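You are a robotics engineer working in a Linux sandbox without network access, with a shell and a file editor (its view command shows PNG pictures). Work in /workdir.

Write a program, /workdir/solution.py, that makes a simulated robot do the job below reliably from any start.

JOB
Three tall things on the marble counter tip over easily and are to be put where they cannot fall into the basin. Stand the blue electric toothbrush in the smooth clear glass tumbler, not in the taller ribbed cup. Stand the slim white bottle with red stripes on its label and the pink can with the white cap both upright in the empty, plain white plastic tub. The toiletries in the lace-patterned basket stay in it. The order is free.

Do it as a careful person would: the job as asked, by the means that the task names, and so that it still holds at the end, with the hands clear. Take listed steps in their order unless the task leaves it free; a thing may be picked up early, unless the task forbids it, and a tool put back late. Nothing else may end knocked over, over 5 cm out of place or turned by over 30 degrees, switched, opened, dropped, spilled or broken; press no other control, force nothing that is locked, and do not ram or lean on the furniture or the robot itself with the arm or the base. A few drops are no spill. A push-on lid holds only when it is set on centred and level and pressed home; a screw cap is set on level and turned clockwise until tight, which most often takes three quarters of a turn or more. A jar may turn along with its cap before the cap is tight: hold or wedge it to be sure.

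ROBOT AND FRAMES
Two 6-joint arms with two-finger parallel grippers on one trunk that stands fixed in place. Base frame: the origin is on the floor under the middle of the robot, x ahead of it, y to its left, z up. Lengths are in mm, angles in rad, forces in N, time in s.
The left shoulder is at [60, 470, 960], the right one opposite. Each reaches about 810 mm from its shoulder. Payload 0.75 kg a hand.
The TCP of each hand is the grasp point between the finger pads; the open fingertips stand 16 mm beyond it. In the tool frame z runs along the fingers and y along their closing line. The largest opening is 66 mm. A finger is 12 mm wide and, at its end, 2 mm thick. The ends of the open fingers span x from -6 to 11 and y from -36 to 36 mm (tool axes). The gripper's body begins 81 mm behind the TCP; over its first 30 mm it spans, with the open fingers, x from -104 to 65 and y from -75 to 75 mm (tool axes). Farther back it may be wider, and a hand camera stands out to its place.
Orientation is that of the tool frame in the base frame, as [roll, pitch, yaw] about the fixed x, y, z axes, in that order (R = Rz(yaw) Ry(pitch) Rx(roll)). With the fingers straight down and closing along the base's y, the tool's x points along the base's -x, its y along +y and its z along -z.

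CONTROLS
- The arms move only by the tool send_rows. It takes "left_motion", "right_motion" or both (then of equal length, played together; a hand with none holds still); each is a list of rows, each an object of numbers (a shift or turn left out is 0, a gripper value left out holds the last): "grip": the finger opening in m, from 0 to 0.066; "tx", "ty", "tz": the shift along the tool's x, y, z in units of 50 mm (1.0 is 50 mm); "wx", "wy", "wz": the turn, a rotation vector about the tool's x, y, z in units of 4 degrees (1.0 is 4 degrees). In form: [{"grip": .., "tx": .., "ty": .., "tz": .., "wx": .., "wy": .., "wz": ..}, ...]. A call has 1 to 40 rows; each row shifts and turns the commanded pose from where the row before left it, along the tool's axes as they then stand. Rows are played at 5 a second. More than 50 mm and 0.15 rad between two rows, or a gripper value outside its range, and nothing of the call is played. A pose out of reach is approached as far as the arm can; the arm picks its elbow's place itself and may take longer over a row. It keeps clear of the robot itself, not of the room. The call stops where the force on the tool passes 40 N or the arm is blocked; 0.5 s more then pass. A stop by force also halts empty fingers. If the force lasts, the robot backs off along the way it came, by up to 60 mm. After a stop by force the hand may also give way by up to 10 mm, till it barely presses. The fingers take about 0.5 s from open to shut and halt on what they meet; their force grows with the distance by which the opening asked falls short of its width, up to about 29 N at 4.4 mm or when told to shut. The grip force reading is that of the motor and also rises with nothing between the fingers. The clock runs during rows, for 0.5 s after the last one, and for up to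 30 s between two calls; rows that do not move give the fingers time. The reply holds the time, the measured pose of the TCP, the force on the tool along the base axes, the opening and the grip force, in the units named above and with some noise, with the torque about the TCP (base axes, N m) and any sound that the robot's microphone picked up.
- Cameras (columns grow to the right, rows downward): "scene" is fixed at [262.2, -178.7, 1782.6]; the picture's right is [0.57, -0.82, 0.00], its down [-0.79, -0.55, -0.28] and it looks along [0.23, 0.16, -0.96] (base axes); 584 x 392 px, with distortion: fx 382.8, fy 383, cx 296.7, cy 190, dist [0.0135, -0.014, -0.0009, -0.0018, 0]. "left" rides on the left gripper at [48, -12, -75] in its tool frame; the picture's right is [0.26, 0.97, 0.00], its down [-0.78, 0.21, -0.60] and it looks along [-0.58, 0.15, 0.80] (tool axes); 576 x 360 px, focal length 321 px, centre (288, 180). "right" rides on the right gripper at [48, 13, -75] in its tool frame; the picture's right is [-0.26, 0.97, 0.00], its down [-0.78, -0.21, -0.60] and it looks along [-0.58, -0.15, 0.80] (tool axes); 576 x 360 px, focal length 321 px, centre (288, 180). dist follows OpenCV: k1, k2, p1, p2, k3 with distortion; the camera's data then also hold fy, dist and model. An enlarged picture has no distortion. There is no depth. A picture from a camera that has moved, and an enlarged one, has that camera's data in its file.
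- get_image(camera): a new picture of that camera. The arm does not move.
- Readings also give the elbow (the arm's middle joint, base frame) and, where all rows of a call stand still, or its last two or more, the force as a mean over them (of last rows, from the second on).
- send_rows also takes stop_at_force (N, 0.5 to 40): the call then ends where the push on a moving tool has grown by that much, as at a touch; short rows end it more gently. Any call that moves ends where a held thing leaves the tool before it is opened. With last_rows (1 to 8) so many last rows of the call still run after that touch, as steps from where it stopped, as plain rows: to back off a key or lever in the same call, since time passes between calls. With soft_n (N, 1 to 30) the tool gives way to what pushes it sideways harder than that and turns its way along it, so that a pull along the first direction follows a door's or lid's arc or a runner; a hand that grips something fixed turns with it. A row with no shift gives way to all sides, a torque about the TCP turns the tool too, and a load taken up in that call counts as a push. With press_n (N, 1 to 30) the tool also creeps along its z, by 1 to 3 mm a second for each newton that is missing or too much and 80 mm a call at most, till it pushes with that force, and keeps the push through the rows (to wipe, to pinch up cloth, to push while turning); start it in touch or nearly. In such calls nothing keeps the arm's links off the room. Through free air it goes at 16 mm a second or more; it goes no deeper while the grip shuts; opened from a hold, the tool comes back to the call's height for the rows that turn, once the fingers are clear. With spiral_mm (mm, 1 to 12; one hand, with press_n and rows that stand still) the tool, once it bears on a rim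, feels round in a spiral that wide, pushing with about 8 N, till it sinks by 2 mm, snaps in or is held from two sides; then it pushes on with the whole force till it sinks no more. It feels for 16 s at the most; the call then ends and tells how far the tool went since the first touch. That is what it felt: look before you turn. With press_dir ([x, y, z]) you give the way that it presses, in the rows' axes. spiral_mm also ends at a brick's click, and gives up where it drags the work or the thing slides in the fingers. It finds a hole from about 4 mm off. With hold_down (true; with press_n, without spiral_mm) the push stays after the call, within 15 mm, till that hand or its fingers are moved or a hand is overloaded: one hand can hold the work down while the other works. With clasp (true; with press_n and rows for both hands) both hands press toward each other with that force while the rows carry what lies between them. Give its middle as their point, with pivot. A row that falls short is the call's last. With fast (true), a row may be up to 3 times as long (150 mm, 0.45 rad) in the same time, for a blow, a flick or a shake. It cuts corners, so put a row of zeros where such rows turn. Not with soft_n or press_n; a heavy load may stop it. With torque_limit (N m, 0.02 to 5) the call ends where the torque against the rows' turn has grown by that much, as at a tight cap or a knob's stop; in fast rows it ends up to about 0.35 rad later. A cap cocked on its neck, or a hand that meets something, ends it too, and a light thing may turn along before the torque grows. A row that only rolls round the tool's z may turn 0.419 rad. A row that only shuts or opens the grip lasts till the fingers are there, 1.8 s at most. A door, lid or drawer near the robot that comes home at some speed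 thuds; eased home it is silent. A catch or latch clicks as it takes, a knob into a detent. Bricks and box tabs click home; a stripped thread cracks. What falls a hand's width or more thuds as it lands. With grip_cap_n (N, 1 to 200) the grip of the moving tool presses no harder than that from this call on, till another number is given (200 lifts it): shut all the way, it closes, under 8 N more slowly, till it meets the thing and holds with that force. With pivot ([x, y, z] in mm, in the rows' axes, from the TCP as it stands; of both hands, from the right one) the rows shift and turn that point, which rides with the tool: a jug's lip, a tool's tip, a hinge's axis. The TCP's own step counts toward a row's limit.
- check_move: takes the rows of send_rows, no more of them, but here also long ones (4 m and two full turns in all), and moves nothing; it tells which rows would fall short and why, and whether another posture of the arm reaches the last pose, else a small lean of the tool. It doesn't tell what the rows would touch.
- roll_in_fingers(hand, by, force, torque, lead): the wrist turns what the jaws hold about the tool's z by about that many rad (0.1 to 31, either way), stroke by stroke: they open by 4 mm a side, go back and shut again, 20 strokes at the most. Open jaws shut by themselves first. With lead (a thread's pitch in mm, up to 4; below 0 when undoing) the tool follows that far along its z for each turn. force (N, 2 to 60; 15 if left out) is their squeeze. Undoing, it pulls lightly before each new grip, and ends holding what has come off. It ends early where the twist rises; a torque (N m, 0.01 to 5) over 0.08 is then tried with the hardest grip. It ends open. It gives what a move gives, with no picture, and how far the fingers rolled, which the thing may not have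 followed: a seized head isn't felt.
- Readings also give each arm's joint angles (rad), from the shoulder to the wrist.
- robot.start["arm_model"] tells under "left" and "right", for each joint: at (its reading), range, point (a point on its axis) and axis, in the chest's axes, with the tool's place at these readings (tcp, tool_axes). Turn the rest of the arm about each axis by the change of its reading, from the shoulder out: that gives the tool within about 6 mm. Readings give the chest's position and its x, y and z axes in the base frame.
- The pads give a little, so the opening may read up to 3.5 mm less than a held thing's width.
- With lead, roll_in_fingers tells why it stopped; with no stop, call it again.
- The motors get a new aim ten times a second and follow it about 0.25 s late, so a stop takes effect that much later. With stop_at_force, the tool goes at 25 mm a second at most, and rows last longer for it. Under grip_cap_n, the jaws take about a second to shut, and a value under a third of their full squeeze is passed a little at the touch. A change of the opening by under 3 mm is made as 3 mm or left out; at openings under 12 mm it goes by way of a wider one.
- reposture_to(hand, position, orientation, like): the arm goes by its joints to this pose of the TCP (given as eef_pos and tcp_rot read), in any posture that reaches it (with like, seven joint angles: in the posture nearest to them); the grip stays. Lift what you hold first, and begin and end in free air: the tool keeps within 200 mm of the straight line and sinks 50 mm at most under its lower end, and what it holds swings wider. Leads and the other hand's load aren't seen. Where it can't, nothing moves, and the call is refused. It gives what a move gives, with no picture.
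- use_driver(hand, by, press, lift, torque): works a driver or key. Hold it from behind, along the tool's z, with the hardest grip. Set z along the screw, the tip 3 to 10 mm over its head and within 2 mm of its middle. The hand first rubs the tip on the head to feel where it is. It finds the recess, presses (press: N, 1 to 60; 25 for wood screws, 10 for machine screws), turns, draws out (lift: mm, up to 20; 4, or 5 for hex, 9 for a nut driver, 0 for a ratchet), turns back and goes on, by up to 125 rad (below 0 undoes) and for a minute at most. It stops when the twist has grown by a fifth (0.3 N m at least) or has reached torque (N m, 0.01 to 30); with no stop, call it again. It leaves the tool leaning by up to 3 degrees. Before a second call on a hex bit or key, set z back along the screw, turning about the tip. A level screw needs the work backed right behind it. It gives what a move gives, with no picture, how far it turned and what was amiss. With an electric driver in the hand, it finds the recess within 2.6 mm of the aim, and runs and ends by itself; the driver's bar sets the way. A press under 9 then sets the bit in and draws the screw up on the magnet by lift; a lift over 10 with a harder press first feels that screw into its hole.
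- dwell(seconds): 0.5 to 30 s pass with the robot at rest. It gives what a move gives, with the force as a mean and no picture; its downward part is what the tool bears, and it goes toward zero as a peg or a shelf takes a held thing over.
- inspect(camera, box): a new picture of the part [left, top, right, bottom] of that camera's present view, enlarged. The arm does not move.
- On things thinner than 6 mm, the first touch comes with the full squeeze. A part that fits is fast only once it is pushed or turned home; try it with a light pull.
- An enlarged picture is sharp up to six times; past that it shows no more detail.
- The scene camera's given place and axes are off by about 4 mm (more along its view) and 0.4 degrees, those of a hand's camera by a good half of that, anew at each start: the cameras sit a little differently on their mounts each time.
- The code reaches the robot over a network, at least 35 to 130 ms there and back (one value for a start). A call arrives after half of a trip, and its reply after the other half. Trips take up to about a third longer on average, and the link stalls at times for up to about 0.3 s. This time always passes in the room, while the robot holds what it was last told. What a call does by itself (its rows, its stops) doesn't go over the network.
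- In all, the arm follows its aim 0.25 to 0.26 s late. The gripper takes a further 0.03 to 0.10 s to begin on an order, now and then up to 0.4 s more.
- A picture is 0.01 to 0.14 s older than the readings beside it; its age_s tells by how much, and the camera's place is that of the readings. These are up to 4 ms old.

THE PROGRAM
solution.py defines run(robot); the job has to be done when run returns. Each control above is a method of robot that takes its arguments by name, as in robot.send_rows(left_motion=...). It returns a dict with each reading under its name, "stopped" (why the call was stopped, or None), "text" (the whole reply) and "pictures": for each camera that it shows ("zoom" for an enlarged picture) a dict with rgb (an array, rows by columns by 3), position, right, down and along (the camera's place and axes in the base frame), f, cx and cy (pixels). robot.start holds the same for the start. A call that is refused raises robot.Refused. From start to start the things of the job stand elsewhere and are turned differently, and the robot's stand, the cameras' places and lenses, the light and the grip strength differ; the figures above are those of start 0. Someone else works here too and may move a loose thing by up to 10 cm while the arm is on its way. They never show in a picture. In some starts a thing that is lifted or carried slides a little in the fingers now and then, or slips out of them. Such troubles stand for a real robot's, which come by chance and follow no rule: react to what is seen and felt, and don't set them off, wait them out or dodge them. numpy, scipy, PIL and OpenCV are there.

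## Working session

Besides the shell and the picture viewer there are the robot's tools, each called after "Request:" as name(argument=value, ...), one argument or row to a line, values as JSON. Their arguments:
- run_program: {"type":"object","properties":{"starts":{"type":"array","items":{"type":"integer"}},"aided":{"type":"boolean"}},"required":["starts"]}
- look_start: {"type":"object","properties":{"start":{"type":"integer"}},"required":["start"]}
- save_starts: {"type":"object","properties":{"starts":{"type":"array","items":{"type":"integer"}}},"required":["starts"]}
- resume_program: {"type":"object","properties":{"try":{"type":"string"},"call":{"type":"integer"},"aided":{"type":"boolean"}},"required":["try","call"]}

Start 0 reads:
t: 0.0
left_eef_pos: [287.6, 42.2, 1094.1]
left_tcp_rot: [3.128, -0.005, 3.141]
left_wrist_force: [0.2, 0.3, 0.0]
left_ft_torque: [0.05, 0.07, -0.01]
left_grip_width: 65.9
left_finger_force: 0.1
left_joint angles: [1.082, 0.552, 0.0, 0.644, -0.002, 1.958, 1.08]
left_elbow: [158.1, 286.0, 1184.1]
right_eef_pos: [279.0, -218.1, 1128.7]
right_tcp_rot: [-3.133, -0.007, -3.142]
right_wrist_force: [1.5, -0.3, 0.1]
right_ft_torque: [-0.01, -0.02, 0.01]
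right_grip_width: 65.9
right_finger_force: 0.0
right_joint angles: [0.855, -0.054, 0.0, 1.403, 0.0, 1.803, 0.853]
right_elbow: [88.0, -436.9, 1262.9]
chest position: [0.1, -0.2, 959.9]
chest axes: [[1.0, -0.0004, 0.0], [0.0004, 1.0, 0.0], [0.0, 0.0, 1.0]]
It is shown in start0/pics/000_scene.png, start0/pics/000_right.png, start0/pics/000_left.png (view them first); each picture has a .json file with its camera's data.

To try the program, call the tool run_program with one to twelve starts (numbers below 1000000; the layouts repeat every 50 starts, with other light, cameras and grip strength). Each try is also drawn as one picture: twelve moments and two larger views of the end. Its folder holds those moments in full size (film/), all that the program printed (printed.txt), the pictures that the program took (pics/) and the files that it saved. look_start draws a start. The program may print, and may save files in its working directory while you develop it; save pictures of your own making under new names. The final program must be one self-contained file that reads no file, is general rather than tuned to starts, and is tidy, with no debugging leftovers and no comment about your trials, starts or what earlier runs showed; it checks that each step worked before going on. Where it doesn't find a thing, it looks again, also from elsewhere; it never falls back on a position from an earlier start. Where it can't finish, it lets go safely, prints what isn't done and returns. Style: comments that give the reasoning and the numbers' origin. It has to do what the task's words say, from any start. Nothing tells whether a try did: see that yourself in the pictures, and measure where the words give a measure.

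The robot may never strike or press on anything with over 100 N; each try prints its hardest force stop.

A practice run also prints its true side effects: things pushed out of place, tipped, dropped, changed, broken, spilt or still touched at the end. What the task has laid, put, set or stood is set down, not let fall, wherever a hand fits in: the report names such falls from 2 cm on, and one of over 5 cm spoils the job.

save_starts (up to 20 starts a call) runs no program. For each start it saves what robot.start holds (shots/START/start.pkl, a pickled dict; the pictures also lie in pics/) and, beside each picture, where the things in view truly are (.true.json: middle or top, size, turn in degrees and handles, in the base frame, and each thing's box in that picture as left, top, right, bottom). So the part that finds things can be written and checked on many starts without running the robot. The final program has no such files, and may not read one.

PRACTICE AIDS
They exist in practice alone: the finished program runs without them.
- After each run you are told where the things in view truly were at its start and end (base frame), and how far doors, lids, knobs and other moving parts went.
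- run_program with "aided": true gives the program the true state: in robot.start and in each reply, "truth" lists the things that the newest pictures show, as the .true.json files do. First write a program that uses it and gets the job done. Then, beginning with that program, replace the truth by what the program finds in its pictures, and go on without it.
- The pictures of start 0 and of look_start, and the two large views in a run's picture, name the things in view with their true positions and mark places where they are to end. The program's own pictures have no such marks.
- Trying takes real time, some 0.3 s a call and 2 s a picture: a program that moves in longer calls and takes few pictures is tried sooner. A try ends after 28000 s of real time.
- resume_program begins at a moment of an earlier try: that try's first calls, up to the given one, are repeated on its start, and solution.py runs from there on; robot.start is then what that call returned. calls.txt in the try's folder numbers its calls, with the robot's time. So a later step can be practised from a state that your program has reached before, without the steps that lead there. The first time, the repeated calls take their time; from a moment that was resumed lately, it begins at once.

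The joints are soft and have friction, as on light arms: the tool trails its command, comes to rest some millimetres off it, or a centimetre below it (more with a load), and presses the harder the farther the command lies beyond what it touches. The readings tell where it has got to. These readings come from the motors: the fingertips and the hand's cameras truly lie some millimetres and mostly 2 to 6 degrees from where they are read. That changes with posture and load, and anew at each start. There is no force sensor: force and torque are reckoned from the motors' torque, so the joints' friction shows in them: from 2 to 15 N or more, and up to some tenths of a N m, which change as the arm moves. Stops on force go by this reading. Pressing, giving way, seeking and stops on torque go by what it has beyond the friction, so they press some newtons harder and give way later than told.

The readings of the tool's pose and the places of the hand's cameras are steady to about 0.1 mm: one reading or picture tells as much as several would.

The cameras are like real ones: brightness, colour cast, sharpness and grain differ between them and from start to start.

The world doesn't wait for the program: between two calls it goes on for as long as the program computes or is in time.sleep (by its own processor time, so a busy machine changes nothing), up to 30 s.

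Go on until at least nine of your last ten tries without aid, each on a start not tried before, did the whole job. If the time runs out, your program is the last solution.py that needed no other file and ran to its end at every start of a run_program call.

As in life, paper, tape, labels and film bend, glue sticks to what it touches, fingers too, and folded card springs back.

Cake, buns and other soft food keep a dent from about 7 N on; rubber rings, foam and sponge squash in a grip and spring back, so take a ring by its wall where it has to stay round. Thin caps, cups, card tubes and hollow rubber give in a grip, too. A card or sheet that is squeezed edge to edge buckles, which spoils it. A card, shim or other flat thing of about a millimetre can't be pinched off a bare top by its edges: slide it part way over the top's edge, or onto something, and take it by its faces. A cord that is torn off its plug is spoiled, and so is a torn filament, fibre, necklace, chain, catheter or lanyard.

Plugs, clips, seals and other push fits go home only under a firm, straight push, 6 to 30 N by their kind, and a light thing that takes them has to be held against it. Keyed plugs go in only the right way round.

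```bash
cd /workdir; ls -laR . | head -50; cat start0/pics/*.json; nproc; python3 -c "import cv2,scipy,numpy;print(cv2.__version__,scipy.__version__,numpy.__version__)"; python3 --version; pip list 2>/dev/null
```

```text
.:
total 16
drwxr-xr-x  4 agent agent 4096 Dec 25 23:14 .
drwxr-xr-x 22 root  root  4096 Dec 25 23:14 ..
drwxr-xr-x  2 agent agent 4096 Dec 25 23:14 pics
drwxr-xr-x  3 agent agent 4096 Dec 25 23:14 start0

./pics:
total 8
drwxr-xr-x 2 agent agent 4096 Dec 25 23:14 .
drwxr-xr-x 4 agent agent 4096 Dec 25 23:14 ..

./start0:
total 12
drwxr-xr-x 3 agent agent 4096 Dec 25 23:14 .
drwxr-xr-x 4 agent agent 4096 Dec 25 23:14 ..
drwxr-xr-x 2 agent agent 4096 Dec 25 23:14 pics

./start0/pics:
total 1060
drwxr-xr-x 2 agent agent   4096 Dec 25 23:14 .
drwxr-xr-x 3 agent agent   4096 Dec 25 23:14 ..
-rw-r--r-- 1 agent agent    193 Jan  1  1970 000_left.json
-rw-r--r-- 1 agent agent 328860 Jan  1  1970 000_left.png
-rw-r--r-- 1 agent agent    199 Jan  1  1970 000_right.json
-rw-r--r-- 1 agent agent 320289 Jan  1  1970 000_right.png
-rw-r--r-- 1 agent agent    276 Jan  1  1970 000_scene.json
-rw-r--r-- 1 agent agent 409244 Jan  1  1970 000_scene.png
{"position": [240.2, 29.1, 1169.5], "right": [-0.2562, 0.9665, 0.0155], "down": [0.7785, 0.1968, 0.596], "along": [0.573, 0.1648, -0.8029], "f": 321.3, "cx": 288.0, "cy": 180.0, "age_s": 0.045}{"position": [232.1, -205.5, 1203.8], "right": [0.2542, 0.9672, -0.0079], "down": [0.7802, -0.2001, 0.5926], "along": [0.5716, -0.1568, -0.8054], "f": 321.3, "cx": 288.0, "cy": 180.0, "age_s": 0.029}{"position": [262.2, -178.7, 1782.6], "right": [0.5673, -0.8235, 0.0], "down": [-0.7916, -0.5454, -0.2755], "along": [0.2268, 0.1563, -0.9613], "f": 382.8, "cx": 296.7, "cy": 190.0, "fy": 383.0, "dist": [0.0135, -0.014, -0.0009, -0.0018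, 0], "model": "radial", "age_s": 0.019}2
4.12.0 1.16.1 2.3.5
Python 3.13.15
```

View /workdir/start0/pics/000_scene.png

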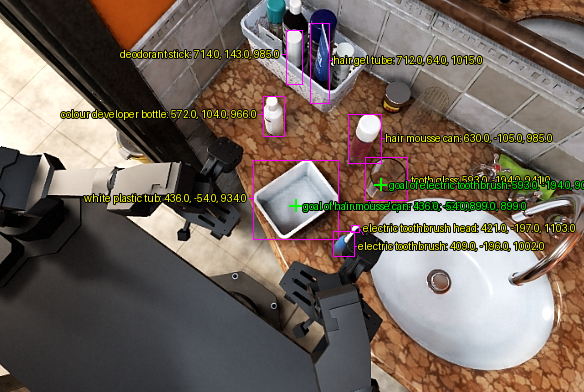

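View /workdir/start0/pics/000_right.png

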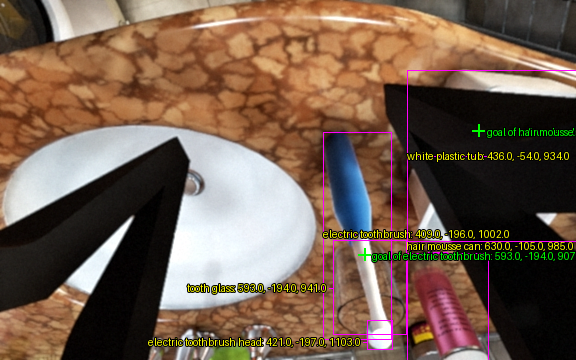

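View /workdir/start0/pics/000_left.png

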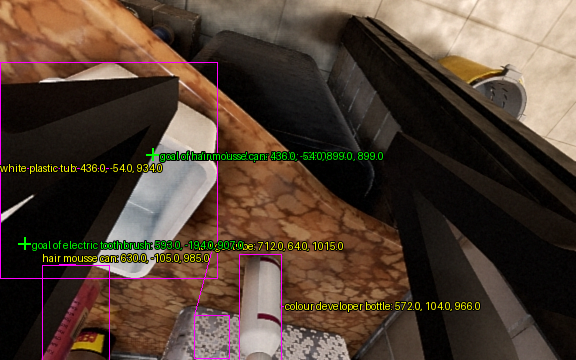

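Request:
save_starts(
  starts=[0,1,2,3,4,5,6,7,8,9,10,11,12,13,14,15,16,17,18,19],
)

```text
shots/0: start.pkl, pics/000_scene.true.json, pics/000_right.true.json, pics/000_left.true.json
shots/1: start.pkl, pics/000_scene.true.json, pics/000_right.true.json, pics/000_left.true.json
shots/2: start.pkl, pics/000_scene.true.json, pics/000_right.true.json, pics/000_left.true.json
shots/3: start.pkl, pics/000_scene.true.json, pics/000_right.true.json, pics/000_left.true.json
shots/4: start.pkl, pics/000_scene.true.json, pics/000_right.true.json, pics/000_left.true.json
shots/5: start.pkl, pics/000_scene.true.json, pics/000_right.true.json, pics/000_left.true.json
shots/6: start.pkl, pics/000_scene.true.json, pics/000_right.true.json, pics/000_left.true.json
shots/7: start.pkl, pics/000_scene.true.json, pics/000_right.true.json, pics/000_left.true.json
shots/8: start.pkl, pics/000_scene.true.json, pics/000_right.true.json, pics/000_left.true.json
shots/9: start.pkl, pics/000_scene.true.json, pics/000_right.true.json, pics/000_left.true.json
shots/10: start.pkl, pics/000_scene.true.json, pics/000_right.true.json, pics/000_left.true.json
shots/11: start.pkl, pics/000_scene.true.json, pics/000_right.true.json, pics/000_left.true.json
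shots/12: start.pkl, pics/000_scene.true.json, pics/000_right.true.json, pics/000_left.true.json
shots/13: start.pkl, pics/000_scene.true.json, pics/000_right.true.json, pics/000_left.true.json
shots/14: start.pkl, pics/000_scene.true.json, pics/000_right.true.json, pics/000_left.true.json
shots/15: start.pkl, pics/000_scene.true.json, pics/000_right.true.json, pics/000_left.true.json
shots/16: start.pkl, pics/000_scene.true.json, pics/000_right.true.json, pics/000_left.true.json
shots/17: start.pkl, pics/000_scene.true.json, pics/000_right.true.json, pics/000_left.true.json
shots/18: start.pkl, pics/000_scene.true.json, pics/000_right.true.json, pics/000_left.true.json
shots/19: start.pkl, pics/000_scene.true.json, pics/000_right.true.json, pics/000_left.true.json
```

```bash
cd /workdir; ls shots/0 shots/0/pics; cat shots/0/pics/000_scene.true.json; python3 -c "
import pickle
d=pickle.load(open('shots/0/start.pkl','rb'))
for k,v in d.items():
    if k=='pictures':
        for c,p in v.items(): print(c,{a:(b if a!='rgb' else b.shape) for a,b in p.items()})
    else: print(k,':',v)
"
```

```text
shots/0:
pics
start.pkl

shots/0/pics:
000_left.json
000_left.png
000_left.true.json
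000_right.json
000_right.png
000_right.true.json
000_scene.json
000_scene.png
000_scene.true.json
{"time_s": 0.0, "things": [{"name": "electric toothbrush", "centre": [409.0, -196.0, 1002.0], "size": [31.0, 31.0, 215.0], "yaw": 86.0, "tilt": 0, "foot_top_z": [895.0, 1110.0], "box": [333, 231, 354, 256]}, {"name": "tooth glass", "top": [593.0, -194.0, 907.0], "size": [49.0, 49.0], "yaw": 0.0}, {"name": "colour developer bottle", "centre": [572.0, 104.0, 966.0], "size": [44.0, 44.0, 142.0], "yaw": 161.0, "tilt": 0, "foot_top_z": [895.0, 1037.0], "box": [263, 96, 284, 136]}, {"name": "white plastic tub", "top": [436.0, -54.0, 899.0], "size": [99.0, 134.0], "yaw": -110.0}, {"name": "hair mousse can", "centre": [630.0, -105.0, 985.0], "size": [46.0, 45.0, 180.0], "yaw": 41.0, "tilt": 0, "foot_top_z": [895.0, 1075.0], "box": [348, 114, 381, 163]}, {"name": "electric toothbrush head", "centre": [421.0, -197.0, 1103.0], "moves": "turns", "axis": [-1.0, 0.07, 0.0], "pivot": [415.0, -197.0, 1103.0], "now": -0.0, "shut_open": [0.0, 360.0], "box": [351, 225, 359, 232]}, {"name": "white plastic tub", "centre": [436.0, -54.0, 934.0], "size": [115.0, 150.0, 78.0], "yaw": -110.0, "tilt": 0, "foot_top_z": [895.0, 973.0], "box": [253, 160, 338, 239]}, {"name": "tooth glass", "centre": [593.0, -194.0, 941.0], "size": [80.0, 78.0, 92.0], "yaw": 0.0, "tilt": 0, "foot_top_z": [895.0, 987.0], "box": [365, 157, 407, 200]}, {"name": "hair gel tube", "centre": [712.0, 64.0, 1015.0], "size": [66.0, 46.0, 232.0], "yaw": -135.0, "tilt": 0, "foot_top_z": [899.0, 1131.0], "box": [310, 23, 329, 103]}, {"name": "deodorant stick", "centre": [714.0, 143.0, 985.0], "size": [36.0, 35.0, 172.0], "yaw": -110.0, "tilt": 0, "foot_top_z": [899.0, 1071.0], "box": [286, 30, 302, 84]}]}stopped : None
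text : t: 0.0
left_eef_pos: [287.6, 42.2, 1094.1]
left_tcp_rot: [3.128, -0.005, 3.141]
left_wrist_force: [0.2, 0.3, 0.0]
left_ft_torque: [0.05, 0.07, -0.01]
left_grip_width: 65.9
left_finger_force: 0.1
left_joint angles: [1.082, 0.552, 0.0, 0.644, -0.002, 1.958, 1.08]
left_elbow: [158.1, 286.0, 1184.1]
right_eef_pos: [279.0, -218.1, 1128.7]
right_tcp_rot: [-3.133, -0.007, -3.142]
right_wrist_force: [1.5, -0.3, 0.1]
right_ft_torque: [-0.01, -0.02, 0.01]
right_grip_width: 65.9
right_finger_force: 0.0
right_joint angles: [0.855, -0.054, 0.0, 1.403, 0.0, 1.803, 0.853]
right_elbow: [88.0, -436.9, 1262.9]
chest position: [0.1, -0.2, 959.9]
chest axes: [[1.0, -0.0004, 0.0], [0.0004, 1.0, 0.0], [0.0, 0.0, 1.0]]
t : 0.0
left_eef_pos : [287.6, 42.2, 1094.1]
left_tcp_rot : [3.128, -0.005, 3.141]
left_wrist_force : [0.2, 0.3, 0.0]
left_ft_torque : [0.05, 0.07, -0.01]
left_grip_width : 65.9
left_finger_force : 0.1
left_joint angles : [1.082, 0.552, 0.0, 0.644, -0.002, 1.958, 1.08]
left_elbow : [158.1, 286.0, 1184.1]
right_eef_pos : [279.0, -218.1, 1128.7]
right_tcp_rot : [-3.133, -0.007, -3.142]
right_wrist_force : [1.5, -0.3, 0.1]
right_ft_torque : [-0.01, -0.02, 0.01]
right_grip_width : 65.9
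right_finger_force : 0.0
right_joint angles : [0.855, -0.054, 0.0, 1.403, 0.0, 1.803, 0.853]
right_elbow : [88.0, -436.9, 1262.9]
chest position : [0.1, -0.2, 959.9]
chest axes : [[1.0, -0.0004, 0.0], [0.0004, 1.0, 0.0], [0.0, 0.0, 1.0]]
scene {'position': array([ 262.2, -178.7, 1782.6]), 'right': array([ 0.5673, -0.8235,  0.    ]), 'down': array([-0.7916, -0.5454, -0.2755]), 'along': array([ 0.2268,  0.1563, -0.9613]), 'f': 382.8, 'cx': 296.7, 'cy': 190.0, 'fy': 383.0, 'dist': array([ 0.0135, -0.014 , -0.0009, -0.0018,  0.    ]), 'model': 'radial', 'age_s': 0.019, 'rgb': (392, 584, 3)}
right {'position': array([ 232.1, -205.5, 1203.8]), 'right': array([ 0.2542,  0.9672, -0.0079]), 'down': array([ 0.7802, -0.2001,  0.5926]), 'along': array([ 0.5716, -0.1568, -0.8054]), 'f': 321.3, 'cx': 288.0, 'cy': 180.0, 'age_s': 0.029, 'rgb': (360, 576, 3)}
left {'position': array([ 240.2,   29.1, 1169.5]), 'right': array([-0.2562,  0.9665,  0.0155]), 'down': array([0.7785, 0.1968, 0.596 ]), 'along': array([ 0.573 ,  0.1648, -0.8029]), 'f': 321.3, 'cx': 288.0, 'cy': 180.0, 'age_s': 0.045, 'rgb': (360, 576, 3)}
arm_model : {'left': {'at': [1.08263, 0.55205, 0.0, 0.64472, -0.00157, 1.95878, 1.08071], 'range': [[-3.05433, 3.05433], [-1.81514, 1.22173], [0.0, 0.0], [0.03491, 3.10669], [-3.05433, 3.05433], [-1.8326, 2.19911], [-3.05433, 3.05433]], 'point': [[60.0, 470.0, -48.1], [60.0, 470.0, 0.0], [60.0, 470.0, 0.0], [157.6, 286.3, 224.2], [244.9, 121.8, 297.3], [288.6, 39.6, 333.8], [288.0, 41.0, 229.1]], 'axis': [[0.0, 0.0, -1.0], [0.8832, 0.4691, 0.0], [0.0, 0.0, 0.0], [0.8832, 0.4691, 0.0], [-0.4366, 0.8221, -0.3654], [0.8829, 0.4696, 0.0015], [0.0052, -0.0131, 0.9999]], 'slides': [False, False, False, False, False, False, False], 'tcp': [287.6, 42.2, 134.1], 'tool_axes': [[-1.0, 0.0004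, 0.0045], [0.0005, 0.9999, 0.0131], [-0.0045, 0.0131, -0.9999]]}, 'right': {'at': [0.85521, -0.05393, 0.0, 1.40394, 0.00035, 1.8024, 0.85312], 'range': [[-3.05433, 3.05433], [-1.81514, 1.22173], [0.0, 0.0], [0.03491, 3.10669], [-3.05433, 3.05433], [-1.8326, 2.19911], [-3.05433, 3.05433]], 'point': [[60.0, -470.0, -48.0], [60.0, -470.0, 0.0], [60.0, -470.0, 0.0], [88.4, -437.3, 302.8], [216.5, -290.0, 346.6], [280.5, -216.4, 368.5], [279.7, -217.2, 263.7]], 'axis': [[0.0, 0.0, 1.0], [-0.7547, 0.6561, 0.0], [0.0, 0.0, 0.0], [-0.7547, 0.6561, 0.0], [0.6402, 0.7364, 0.219], [-0.7547, 0.656, 0.0003], [-0.0073, -0.0079, -0.9999]], 'slides': [False, False, False, False, False, False, False], 'tcp': [279.1, -218.0, 168.7], 'tool_axes': [[-1.0, -0.0013, 0.0065], [-0.0013, 1.0, -0.0079], [-0.0065, -0.0079, -0.9999]]}}
```

Request:
save_starts(
  starts=[20,21,22,23,24,25,26,27,28,29,30,31,32,33,34,35],
)

```text
shots/20: start.pkl, pics/000_scene.true.json, pics/000_right.true.json, pics/000_left.true.json
shots/21: start.pkl, pics/000_scene.true.json, pics/000_right.true.json, pics/000_left.true.json
shots/22: start.pkl, pics/000_scene.true.json, pics/000_right.true.json, pics/000_left.true.json
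start 23: the simulator could not run this start; take another
shots/24: start.pkl, pics/000_scene.true.json, pics/000_right.true.json, pics/000_left.true.json
shots/25: start.pkl, pics/000_scene.true.json, pics/000_right.true.json, pics/000_left.true.json
shots/26: start.pkl, pics/000_scene.true.json, pics/000_right.true.json, pics/000_left.true.json
shots/27: start.pkl, pics/000_scene.true.json, pics/000_right.true.json, pics/000_left.true.json
shots/28: start.pkl, pics/000_scene.true.json, pics/000_right.true.json, pics/000_left.true.json
shots/29: start.pkl, pics/000_scene.true.json, pics/000_right.true.json, pics/000_left.true.json
shots/30: start.pkl, pics/000_scene.true.json, pics/000_right.true.json, pics/000_left.true.json
shots/31: start.pkl, pics/000_scene.true.json, pics/000_right.true.json, pics/000_left.true.json
shots/32: start.pkl, pics/000_scene.true.json, pics/000_right.true.json, pics/000_left.true.json
shots/33: start.pkl, pics/000_scene.true.json, pics/000_right.true.json, pics/000_left.true.json
shots/34: start.pkl, pics/000_scene.true.json, pics/000_right.true.json, pics/000_left.true.json
shots/35: start.pkl, pics/000_scene.true.json, pics/000_right.true.json, pics/000_left.true.json
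```

```bash
cd /workdir; mkdir -p dev; cat > dev/montage.py <<'E'
import pickle,numpy as np,cv2,sys
def load(s): return pickle.load(open(f'/workdir/shots/{s}/start.pkl','rb'))
def mont(ims,nc):
    while len(ims)%nc: ims.append(np.zeros_like(ims[0]))
    return np.vstack([np.hstack(ims[i:i+nc]) for i in range(0,len(ims),nc)])
if __name__=='__main__':
  for k in range(4):
    ims=[]
    for s in range(k*9,k*9+9):
        im=load(s)['pictures']['scene']['rgb'][:,:,::-1].copy()
        cv2.putText(im,str(s),(5,25),0,0.8,(0,255,0),2); ims.append(im)
    cv2.imwrite(f'dev/m{k}.png',mont(ims,3))
E
python3 dev/montage.py
python3 - <<'E'
import json,pickle
for s in range(36):
    t=json.load(open(f'/workdir/shots/{s}/pics/000_scene.true.json'))['things']
    d=pickle.load(open(f'/workdir/shots/{s}/start.pkl','rb'))
    print(s,d['pictures']['scene']['position'],d['left_eef_pos'],d['right_eef_pos'])
    for x in t:
        if 'foot_top_z' in x: print('    ',x['name'],x['centre'],x['size'],x['yaw'],x['foot_top_z'])
E
```

```text
0 [ 262.2 -178.7 1782.6] [287.6, 42.2, 1094.1] [279.0, -218.1, 1128.7]
     electric toothbrush [409.0, -196.0, 1002.0] [31.0, 31.0, 215.0] 86.0 [895.0, 1110.0]
     colour developer bottle [572.0, 104.0, 966.0] [44.0, 44.0, 142.0] 161.0 [895.0, 1037.0]
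     hair mousse can [630.0, -105.0, 985.0] [46.0, 45.0, 180.0] 41.0 [895.0, 1075.0]
     white plastic tub [436.0, -54.0, 934.0] [115.0, 150.0, 78.0] -110.0 [895.0, 973.0]
     tooth glass [593.0, -194.0, 941.0] [80.0, 78.0, 92.0] 0.0 [895.0, 987.0]
     hair gel tube [712.0, 64.0, 1015.0] [66.0, 46.0, 232.0] -135.0 [899.0, 1131.0]
     deodorant stick [714.0, 143.0, 985.0] [36.0, 35.0, 172.0] -110.0 [899.0, 1071.0]
1 [ 513.4 -508.4 2007.6] [282.4, 66.3, 1094.2] [288.6, -753.7, 1087.3]
     electric toothbrush [427.0, -193.0, 1002.0] [31.0, 31.0, 215.0] -39.0 [895.0, 1110.0]
     colour developer bottle [537.0, 179.0, 966.0] [44.0, 44.0, 142.0] -51.0 [895.0, 1037.0]
     hair mousse can [680.0, -154.0, 985.0] [46.0, 45.0, 180.0] 167.0 [895.0, 1075.0]
     white plastic tub [475.0, -22.0, 934.0] [115.0, 150.0, 78.0] -72.0 [895.0, 973.0]
     tooth glass [554.0, -197.0, 941.0] [80.0, 78.0, 92.0] -71.0 [895.0, 987.0]
     hair gel tube [712.0, 64.0, 1015.0] [66.0, 46.0, 232.0] -135.0 [899.0, 1131.0]
2 [ 614.5 -440.4 1959.9] [276.4, 86.9, 1094.8] [315.7, -730.7, 1081.4]
     electric toothbrush [484.0, -145.0, 1002.0] [31.0, 31.0, 215.0] 158.0 [895.0, 1110.0]
     colour developer bottle [522.0, 149.0, 966.0] [44.0, 44.0, 142.0] -61.0 [895.0, 1037.0]
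     hair mousse can [617.0, 90.0, 985.0] [46.0, 45.0, 180.0] -42.0 [895.0, 1075.0]
     white plastic tub [443.0, -32.0, 934.0] [115.0, 150.0, 78.0] -175.0 [895.0, 973.0]
     hair gel tube [712.0, 64.0, 1015.0] [66.0, 46.0, 232.0] -135.0 [899.0, 1131.0]
3 [ 665.3 -282.2 1999.7] [281.5, 70.1, 1094.6] [298.3, -747.0, 1083.0]
     electric toothbrush [501.0, -188.0, 1002.0] [31.0, 31.0, 215.0] 62.0 [895.0, 1110.0]
     colour developer bottle [603.0, 161.0, 966.0] [44.0, 44.0, 142.0] -61.0 [895.0, 1037.0]
     hair mousse can [650.0, -74.0, 985.0] [46.0, 45.0, 180.0] 89.0 [895.0, 1075.0]
     white plastic tub [479.0, -26.0, 934.0] [115.0, 150.0, 78.0] -27.0 [895.0, 973.0]
     hair gel tube [712.0, 64.0, 1015.0] [66.0, 46.0, 232.0] -135.0 [899.0, 1131.0]
     tooth glass [594.0, -190.0, 941.0] [80.0, 78.0, 92.0] 47.0 [895.0, 987.0]
     deodorant stick [714.0, 143.0, 985.0] [36.0, 35.0, 172.0] -110.0 [899.0, 1071.0]
4 [ 705.9  152.7 1803.4] [283.4, 63.3, 1094.2] [293.3, -199.0, 1142.9]
     electric toothbrush [409.0, -206.0, 1002.0] [31.0, 31.0, 215.0] -44.0 [895.0, 1110.0]
     colour developer bottle [622.0, 191.0, 966.0] [44.0, 44.0, 142.0] 95.0 [895.0, 1037.0]
     hair mousse can [696.0, -189.0, 985.0] [46.0, 45.0, 180.0] -64.0 [895.0, 1075.0]
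     white plastic tub [454.0, -75.0, 934.0] [115.0, 150.0, 78.0] 125.0 [895.0, 973.0]
     tooth glass [528.0, -238.0, 941.0] [80.0, 78.0, 92.0] -168.0 [895.0, 987.0]
     hair gel tube [712.0, 14.0, 1015.0] [66.0, 46.0, 232.0] -135.0 [899.0, 1131.0]
     deodorant stick [714.0, 93.0, 985.0] [36.0, 35.0, 172.0] -110.0 [899.0, 1071.0]
5 [ 626.2 -537.3 1973.6] [277.7, 82.7, 1095.5] [304.9, -741.1, 1083.6]
     electric toothbrush [495.0, -209.0, 1002.0] [31.0, 31.0, 215.0] -50.0 [895.0, 1110.0]
     colour developer bottle [575.0, 214.0, 966.0] [44.0, 44.0, 142.0] 114.0 [895.0, 1037.0]
     hair mousse can [605.0, -53.0, 985.0] [46.0, 45.0, 180.0] -25.0 [895.0, 1075.0]
     white plastic tub [459.0, -9.0, 934.0] [115.0, 150.0, 78.0] 4.0 [895.0, 973.0]
     hair gel tube [712.0, 64.0, 1015.0] [66.0, 46.0, 232.0] -135.0 [899.0, 1131.0]
     tooth glass [587.0, -181.0, 941.0] [80.0, 78.0, 92.0] 98.0 [895.0, 987.0]
     deodorant stick [714.0, 143.0, 985.0] [36.0, 35.0, 172.0] -110.0 [899.0, 1071.0]
6 [ 208.4 -162.7 2022.7] [314.4, 163.6, 1096.1] [262.0, -647.7, 1124.7]
     electric toothbrush [454.0, -95.0, 1002.0] [31.0, 31.0, 215.0] -87.0 [895.0, 1110.0]
     colour developer bottle [543.0, 316.0, 966.0] [44.0, 44.0, 142.0] 39.0 [895.0, 1037.0]
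     hair mousse can [684.0, -56.0, 985.0] [46.0, 45.0, 180.0] -82.0 [895.0, 1075.0]
     white plastic tub [463.0, 38.0, 934.0] [115.0, 150.0, 78.0] -118.0 [895.0, 973.0]
     hair gel tube [712.0, 114.0, 1015.0] [66.0, 46.0, 232.0] -135.0 [899.0, 1131.0]
     deodorant stick [714.0, 193.0, 985.0] [36.0, 35.0, 172.0] -110.0 [899.0, 1071.0]
     tooth glass [564.0, -129.0, 941.0] [80.0, 78.0, 92.0] -169.0 [895.0, 987.0]
     dental floss card [719.0, 258.0, 968.0] [72.0, 17.0, 138.0] -95.0 [899.0, 1037.0]
7 [ 235.7 -244.8 1987. ] [263.9, 119.1, 1095.0] [310.5, -736.1, 1079.9]
     electric toothbrush [470.0, -155.0, 1002.0] [31.0, 31.0, 215.0] -79.0 [895.0, 1110.0]
     colour developer bottle [603.0, 102.0, 966.0] [44.0, 44.0, 142.0] -165.0 [895.0, 1037.0]
     hair mousse can [573.0, 2.0, 985.0] [46.0, 45.0, 180.0] 162.0 [895.0, 1075.0]
     white plastic tub [440.0, 22.0, 934.0] [115.0, 150.0, 78.0] 93.0 [895.0, 973.0]
     hair colour box [635.0, -995.0, 972.0] [90.0, 45.0, 155.0] -172.0 [895.0, 1050.0]
8 [ 424.9 -321.1 2044. ] [265.7, 115.5, 1095.4] [304.7, -737.8, 1092.2]
     electric toothbrush [432.0, -193.0, 1002.0] [31.0, 31.0, 215.0] 5.0 [895.0, 1110.0]
     colour developer bottle [604.0, 235.0, 966.0] [44.0, 44.0, 142.0] -154.0 [895.0, 1037.0]
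     hair mousse can [692.0, -87.0, 985.0] [46.0, 45.0, 180.0] 133.0 [895.0, 1075.0]
     white plastic tub [510.0, 14.0, 934.0] [115.0, 150.0, 78.0] 65.0 [895.0, 973.0]
9 [ 159.6 -884.7 1760.1] [268.3, 109.5, 1095.1] [263.2, -122.7, 1123.1]
     electric toothbrush [381.0, -55.0, 1002.0] [31.0, 31.0, 215.0] 90.0 [895.0, 1110.0]
     colour developer bottle [625.0, 108.0, 966.0] [44.0, 44.0, 142.0] 101.0 [895.0, 1037.0]
     hair mousse can [698.0, -98.0, 985.0] [46.0, 45.0, 180.0] 176.0 [895.0, 1075.0]
     white plastic tub [510.0, -33.0, 934.0] [115.0, 150.0, 78.0] -173.0 [895.0, 973.0]
     tooth glass [571.0, -185.0, 941.0] [80.0, 78.0, 92.0] 121.0 [895.0, 987.0]
10 [ 406.2 -392.6 2054.5] [288.5, 33.2, 1093.9] [250.8, -781.7, 1081.7]
     electric toothbrush [464.0, -299.0, 1002.0] [31.0, 31.0, 215.0] -52.0 [895.0, 1110.0]
     colour developer bottle [536.0, 133.0, 966.0] [44.0, 44.0, 142.0] -48.0 [895.0, 1037.0]
     hair mousse can [715.0, -178.0, 985.0] [46.0, 45.0, 180.0] -105.0 [895.0, 1075.0]
     white plastic tub [469.0, -150.0, 934.0] [115.0, 150.0, 78.0] -1.0 [895.0, 973.0]
     deodorant stick [714.0, 43.0, 985.0] [36.0, 35.0, 172.0] -110.0 [899.0, 1071.0]
     hair gel tube [712.0, -36.0, 1015.0] [66.0, 46.0, 232.0] -135.0 [899.0, 1131.0]
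11 [ 557.6 -334.9 2036.2] [287.3, 37.6, 1094.6] [267.1, -767.7, 1089.6]
     electric toothbrush [514.0, -247.0, 1002.0] [31.0, 31.0, 215.0] -27.0 [895.0, 1110.0]
     colour developer bottle [577.0, 136.0, 966.0] [44.0, 44.0, 142.0] 25.0 [895.0, 1037.0]
     hair mousse can [684.0, -210.0, 985.0] [46.0, 45.0, 180.0] 14.0 [895.0, 1075.0]
     white plastic tub [466.0, -88.0, 934.0] [115.0, 150.0, 78.0] 162.0 [895.0, 973.0]
     tooth glass [600.0, -210.0, 941.0] [80.0, 78.0, 92.0] 180.0 [895.0, 987.0]
     hair gel tube [712.0, 14.0, 1015.0] [66.0, 46.0, 232.0] -135.0 [899.0, 1131.0]
     deodorant stick [714.0, 93.0, 985.0] [36.0, 35.0, 172.0] -110.0 [899.0, 1071.0]
12 [ 145.8   -3.  1786.4] [288.9, 31.4, 1093.6] [273.8, -225.3, 1143.0]
     electric toothbrush [479.0, -229.0, 1002.0] [31.0, 31.0, 215.0] -114.0 [895.0, 1110.0]
     colour developer bottle [488.0, 136.0, 966.0] [44.0, 44.0, 142.0] -11.0 [895.0, 1037.0]
     hair mousse can [586.0, -63.0, 985.0] [46.0, 45.0, 180.0] 95.0 [895.0, 1075.0]
     white plastic tub [441.0, -115.0, 934.0] [115.0, 150.0, 78.0] -101.0 [895.0, 973.0]
     tooth glass [594.0, -240.0, 941.0] [80.0, 78.0, 92.0] 136.0 [895.0, 987.0]
     hair gel tube [712.0, 14.0, 1015.0] [66.0, 46.0, 232.0] -135.0 [899.0, 1131.0]
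     deodorant stick [714.0, 93.0, 985.0] [36.0, 35.0, 172.0] -110.0 [899.0, 1071.0]
13 [ 320.6 -216.1 1982.5] [273.0, 100.1, 1097.8] [257.4, -652.0, 1117.5]
     electric toothbrush [459.0, -79.0, 1002.0] [31.0, 31.0, 215.0] -31.0 [895.0, 1110.0]
     colour developer bottle [525.0, 200.0, 966.0] [44.0, 44.0, 142.0] 163.0 [895.0, 1037.0]
     hair mousse can [596.0, -9.0, 985.0] [46.0, 45.0, 180.0] 102.0 [895.0, 1075.0]
     white plastic tub [488.0, 52.0, 934.0] [115.0, 150.0, 78.0] 179.0 [895.0, 973.0]
     tooth glass [552.0, -147.0, 941.0] [80.0, 78.0, 92.0] -49.0 [895.0, 987.0]
14 [ 260.1 -121.9 1781.7] [270.5, 104.0, 1094.9] [295.9, -194.0, 1095.9]
     electric toothbrush [385.0, -126.0, 1002.0] [31.0, 31.0, 215.0] -84.0 [895.0, 1110.0]
     colour developer bottle [504.0, 118.0, 966.0] [44.0, 44.0, 142.0] 37.0 [895.0, 1037.0]
     hair mousse can [613.0, -53.0, 985.0] [46.0, 45.0, 180.0] 169.0 [895.0, 1075.0]
     tooth glass [510.0, -161.0, 941.0] [80.0, 78.0, 92.0] -113.0 [895.0, 987.0]
     white plastic tub [500.0, -20.0, 934.0] [115.0, 150.0, 78.0] 180.0 [895.0, 973.0]
15 [ 154.4 -354.8 1981.8] [273.8, 95.9, 1094.6] [312.2, -734.2, 1082.8]
     electric toothbrush [497.0, -159.0, 1002.0] [31.0, 31.0, 215.0] -156.0 [895.0, 1110.0]
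     colour developer bottle [595.0, 217.0, 966.0] [44.0, 44.0, 142.0] -113.0 [895.0, 1037.0]
     hair mousse can [635.0, -60.0, 985.0] [46.0, 45.0, 180.0] -163.0 [895.0, 1075.0]
     white plastic tub [500.0, 18.0, 934.0] [115.0, 150.0, 78.0] 139.0 [895.0, 973.0]
16 [ 364.6 -110.6 1793.1] [307.5, 175.2, 1094.8] [261.8, -125.1, 1095.4]
     electric toothbrush [523.0, -113.0, 1002.0] [31.0, 31.0, 215.0] 169.0 [895.0, 1110.0]
     colour developer bottle [533.0, 242.0, 966.0] [44.0, 44.0, 142.0] -62.0 [895.0, 1037.0]
     hair mousse can [605.0, 81.0, 985.0] [46.0, 45.0, 180.0] 3.0 [895.0, 1075.0]
     white plastic tub [478.0, 17.0, 934.0] [115.0, 150.0, 78.0] -87.0 [895.0, 973.0]
     tooth glass [600.0, -110.0, 941.0] [80.0, 78.0, 92.0] 180.0 [895.0, 987.0]
     hair gel tube [712.0, 114.0, 1015.0] [66.0, 46.0, 232.0] -135.0 [899.0, 1131.0]
     deodorant stick [714.0, 193.0, 985.0] [36.0, 35.0, 172.0] -110.0 [899.0, 1071.0]
     dental floss card [719.0, 258.0, 968.0] [72.0, 17.0, 138.0] -95.0 [899.0, 1037.0]
17 [ 690.4 -513.8 1958. ] [284.0, 52.4, 1094.6] [295.4, -749.3, 1082.6]
     electric toothbrush [438.0, -202.0, 1002.0] [31.0, 31.0, 215.0] -41.0 [895.0, 1110.0]
     colour developer bottle [598.0, 136.0, 966.0] [44.0, 44.0, 142.0] 37.0 [895.0, 1037.0]
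     hair mousse can [613.0, -27.0, 985.0] [46.0, 45.0, 180.0] -78.0 [895.0, 1075.0]
     white plastic tub [452.0, -39.0, 934.0] [115.0, 150.0, 78.0] 58.0 [895.0, 973.0]
     tooth glass [536.0, -188.0, 941.0] [80.0, 78.0, 92.0] -88.0 [895.0, 987.0]
     hair gel tube [712.0, 64.0, 1015.0] [66.0, 46.0, 232.0] -135.0 [899.0, 1131.0]
18 [ 537.5 -611.7 1574.5] [282.5, 65.4, 1119.2] [338.7, -246.0, 1095.7]
     electric toothbrush [526.0, -219.0, 1002.0] [31.0, 31.0, 215.0] 87.0 [895.0, 1110.0]
     colour developer bottle [548.0, 102.0, 966.0] [44.0, 44.0, 142.0] 126.0 [895.0, 1037.0]
     hair mousse can [706.0, -152.0, 985.0] [46.0, 45.0, 180.0] -77.0 [895.0, 1075.0]
     white plastic tub [482.0, -105.0, 934.0] [115.0, 150.0, 78.0] 97.0 [895.0, 973.0]
     tooth glass [599.0, -245.0, 941.0] [80.0, 78.0, 92.0] 1.0 [895.0, 987.0]
     hair gel tube [712.0, -36.0, 1015.0] [66.0, 46.0, 232.0] -135.0 [899.0, 1131.0]
19 [ 199.3   23.3 2009.4] [309.0, 172.5, 1122.3] [339.9, -704.4, 1080.8]
     electric toothbrush [399.0, -92.0, 1002.0] [31.0, 31.0, 215.0] 104.0 [895.0, 1110.0]
     colour developer bottle [577.0, 269.0, 966.0] [44.0, 44.0, 142.0] -89.0 [895.0, 1037.0]
     hair mousse can [613.0, -17.0, 985.0] [46.0, 45.0, 180.0] -102.0 [895.0, 1075.0]
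     white plastic tub [488.0, 74.0, 934.0] [115.0, 150.0, 78.0] 152.0 [895.0, 973.0]
     tooth glass [501.0, -101.0, 941.0] [80.0, 78.0, 92.0] -32.0 [895.0, 987.0]
     hair gel tube [712.0, 114.0, 1015.0] [66.0, 46.0, 232.0] -135.0 [899.0, 1131.0]
     deodorant stick [714.0, 193.0, 985.0] [36.0, 35.0, 172.0] -110.0 [899.0, 1071.0]
     hair colour box [635.0, -995.0, 972.0] [90.0, 45.0, 155.0] -172.0 [895.0, 1050.0]
20 [ 540.6 -270.7 2004.3] [263.7, 120.0, 1095.3] [254.9, -654.9, 1120.6]
     electric toothbrush [517.0, -86.0, 1002.0] [31.0, 31.0, 215.0] -176.0 [895.0, 1110.0]
     colour developer bottle [506.0, 180.0, 966.0] [44.0, 44.0, 142.0] 0.0 [895.0, 1037.0]
     hair mousse can [684.0, -74.0, 985.0] [46.0, 45.0, 180.0] 37.0 [895.0, 1075.0]
     white plastic tub [513.0, 62.0, 934.0] [115.0, 150.0, 78.0] 79.0 [895.0, 973.0]
     tooth glass [600.0, -110.0, 941.0] [80.0, 78.0, 92.0] 180.0 [895.0, 987.0]
21 [ 201.2  -23.7 1804.3] [281.6, 73.1, 1094.4] [306.3, -177.5, 1095.3]
     electric toothbrush [437.0, -147.0, 1002.0] [31.0, 31.0, 215.0] 44.0 [895.0, 1110.0]
     colour developer bottle [610.0, 254.0, 966.0] [44.0, 44.0, 142.0] 150.0 [895.0, 1037.0]
     hair mousse can [684.0, -71.0, 985.0] [46.0, 45.0, 180.0] 56.0 [895.0, 1075.0]
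     white plastic tub [488.0, -16.0, 934.0] [115.0, 150.0, 78.0] -20.0 [895.0, 973.0]
     tooth glass [572.0, -178.0, 941.0] [80.0, 78.0, 92.0] 175.0 [895.0, 987.0]
     hair gel tube [712.0, 64.0, 1015.0] [66.0, 46.0, 232.0] -135.0 [899.0, 1131.0]
22 [ 451.2 -692.3 1499.5] [278.4, 75.0, 1094.5] [296.6, -192.4, 1096.1]
     electric toothbrush [382.0, -191.0, 1002.0] [31.0, 31.0, 215.0] -46.0 [895.0, 1110.0]
     colour developer bottle [533.0, 55.0, 966.0] [44.0, 44.0, 142.0] -128.0 [895.0, 1037.0]
     hair mousse can [638.0, -145.0, 985.0] [46.0, 45.0, 180.0] -118.0 [895.0, 1075.0]
     tooth glass [535.0, -258.0, 941.0] [80.0, 78.0, 92.0] 28.0 [895.0, 987.0]
     white plastic tub [508.0, -64.0, 934.0] [115.0, 150.0, 78.0] -94.0 [895.0, 973.0]Traceback (most recent call last):
  File "/workdir/dev/montage.py", line 10, in <module>
    im=load(s)['pictures']['scene']['rgb'][:,:,::-1].copy()
       ~~~~^^^
  File "/workdir/dev/montage.py", line 2, in load
    def load(s): return pickle.load(open(f'/workdir/shots/{s}/start.pkl','rb'))
                                    ~~~~^^^^^^^^^^^^^^^^^^^^^^^^^^^^^^^^^^^^^^
FileNotFoundError: [Errno 2] No such file or directory: '/workdir/shots/23/start.pkl'
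Traceback (most recent call last):
  File "<stdin>", line 3, in <module>
FileNotFoundError: [Errno 2] No such file or directory: '/workdir/shots/23/pics/000_scene.true.json'
```

```bash
cd /workdir; cat > dev/montage.py <<'E'
import pickle,numpy as np,cv2,sys,os
def load(s): return pickle.load(open(f'/workdir/shots/{s}/start.pkl','rb'))
def starts(): return sorted(int(s) for s in os.listdir('/workdir/shots') if os.path.exists(f'/workdir/shots/{s}/start.pkl'))
def mont(ims,nc):
    ims=list(ims)
    while len(ims)%nc: ims.append(np.zeros_like(ims[0]))
    return np.vstack([np.hstack(ims[i:i+nc]) for i in range(0,len(ims),nc)])
if __name__=='__main__':
  S=starts()
  for k in range(4):
    ims=[]
    for s in S[k*9:k*9+9]:
        im=load(s)['pictures']['scene']['rgb'][:,:,::-1].copy()
        cv2.putText(im,str(s),(5,25),0,0.8,(0,255,0),2); ims.append(im)
    cv2.imwrite(f'dev/m{k}.png',mont(ims,3))
E
python3 dev/montage.py
```

```text
(no output)
```

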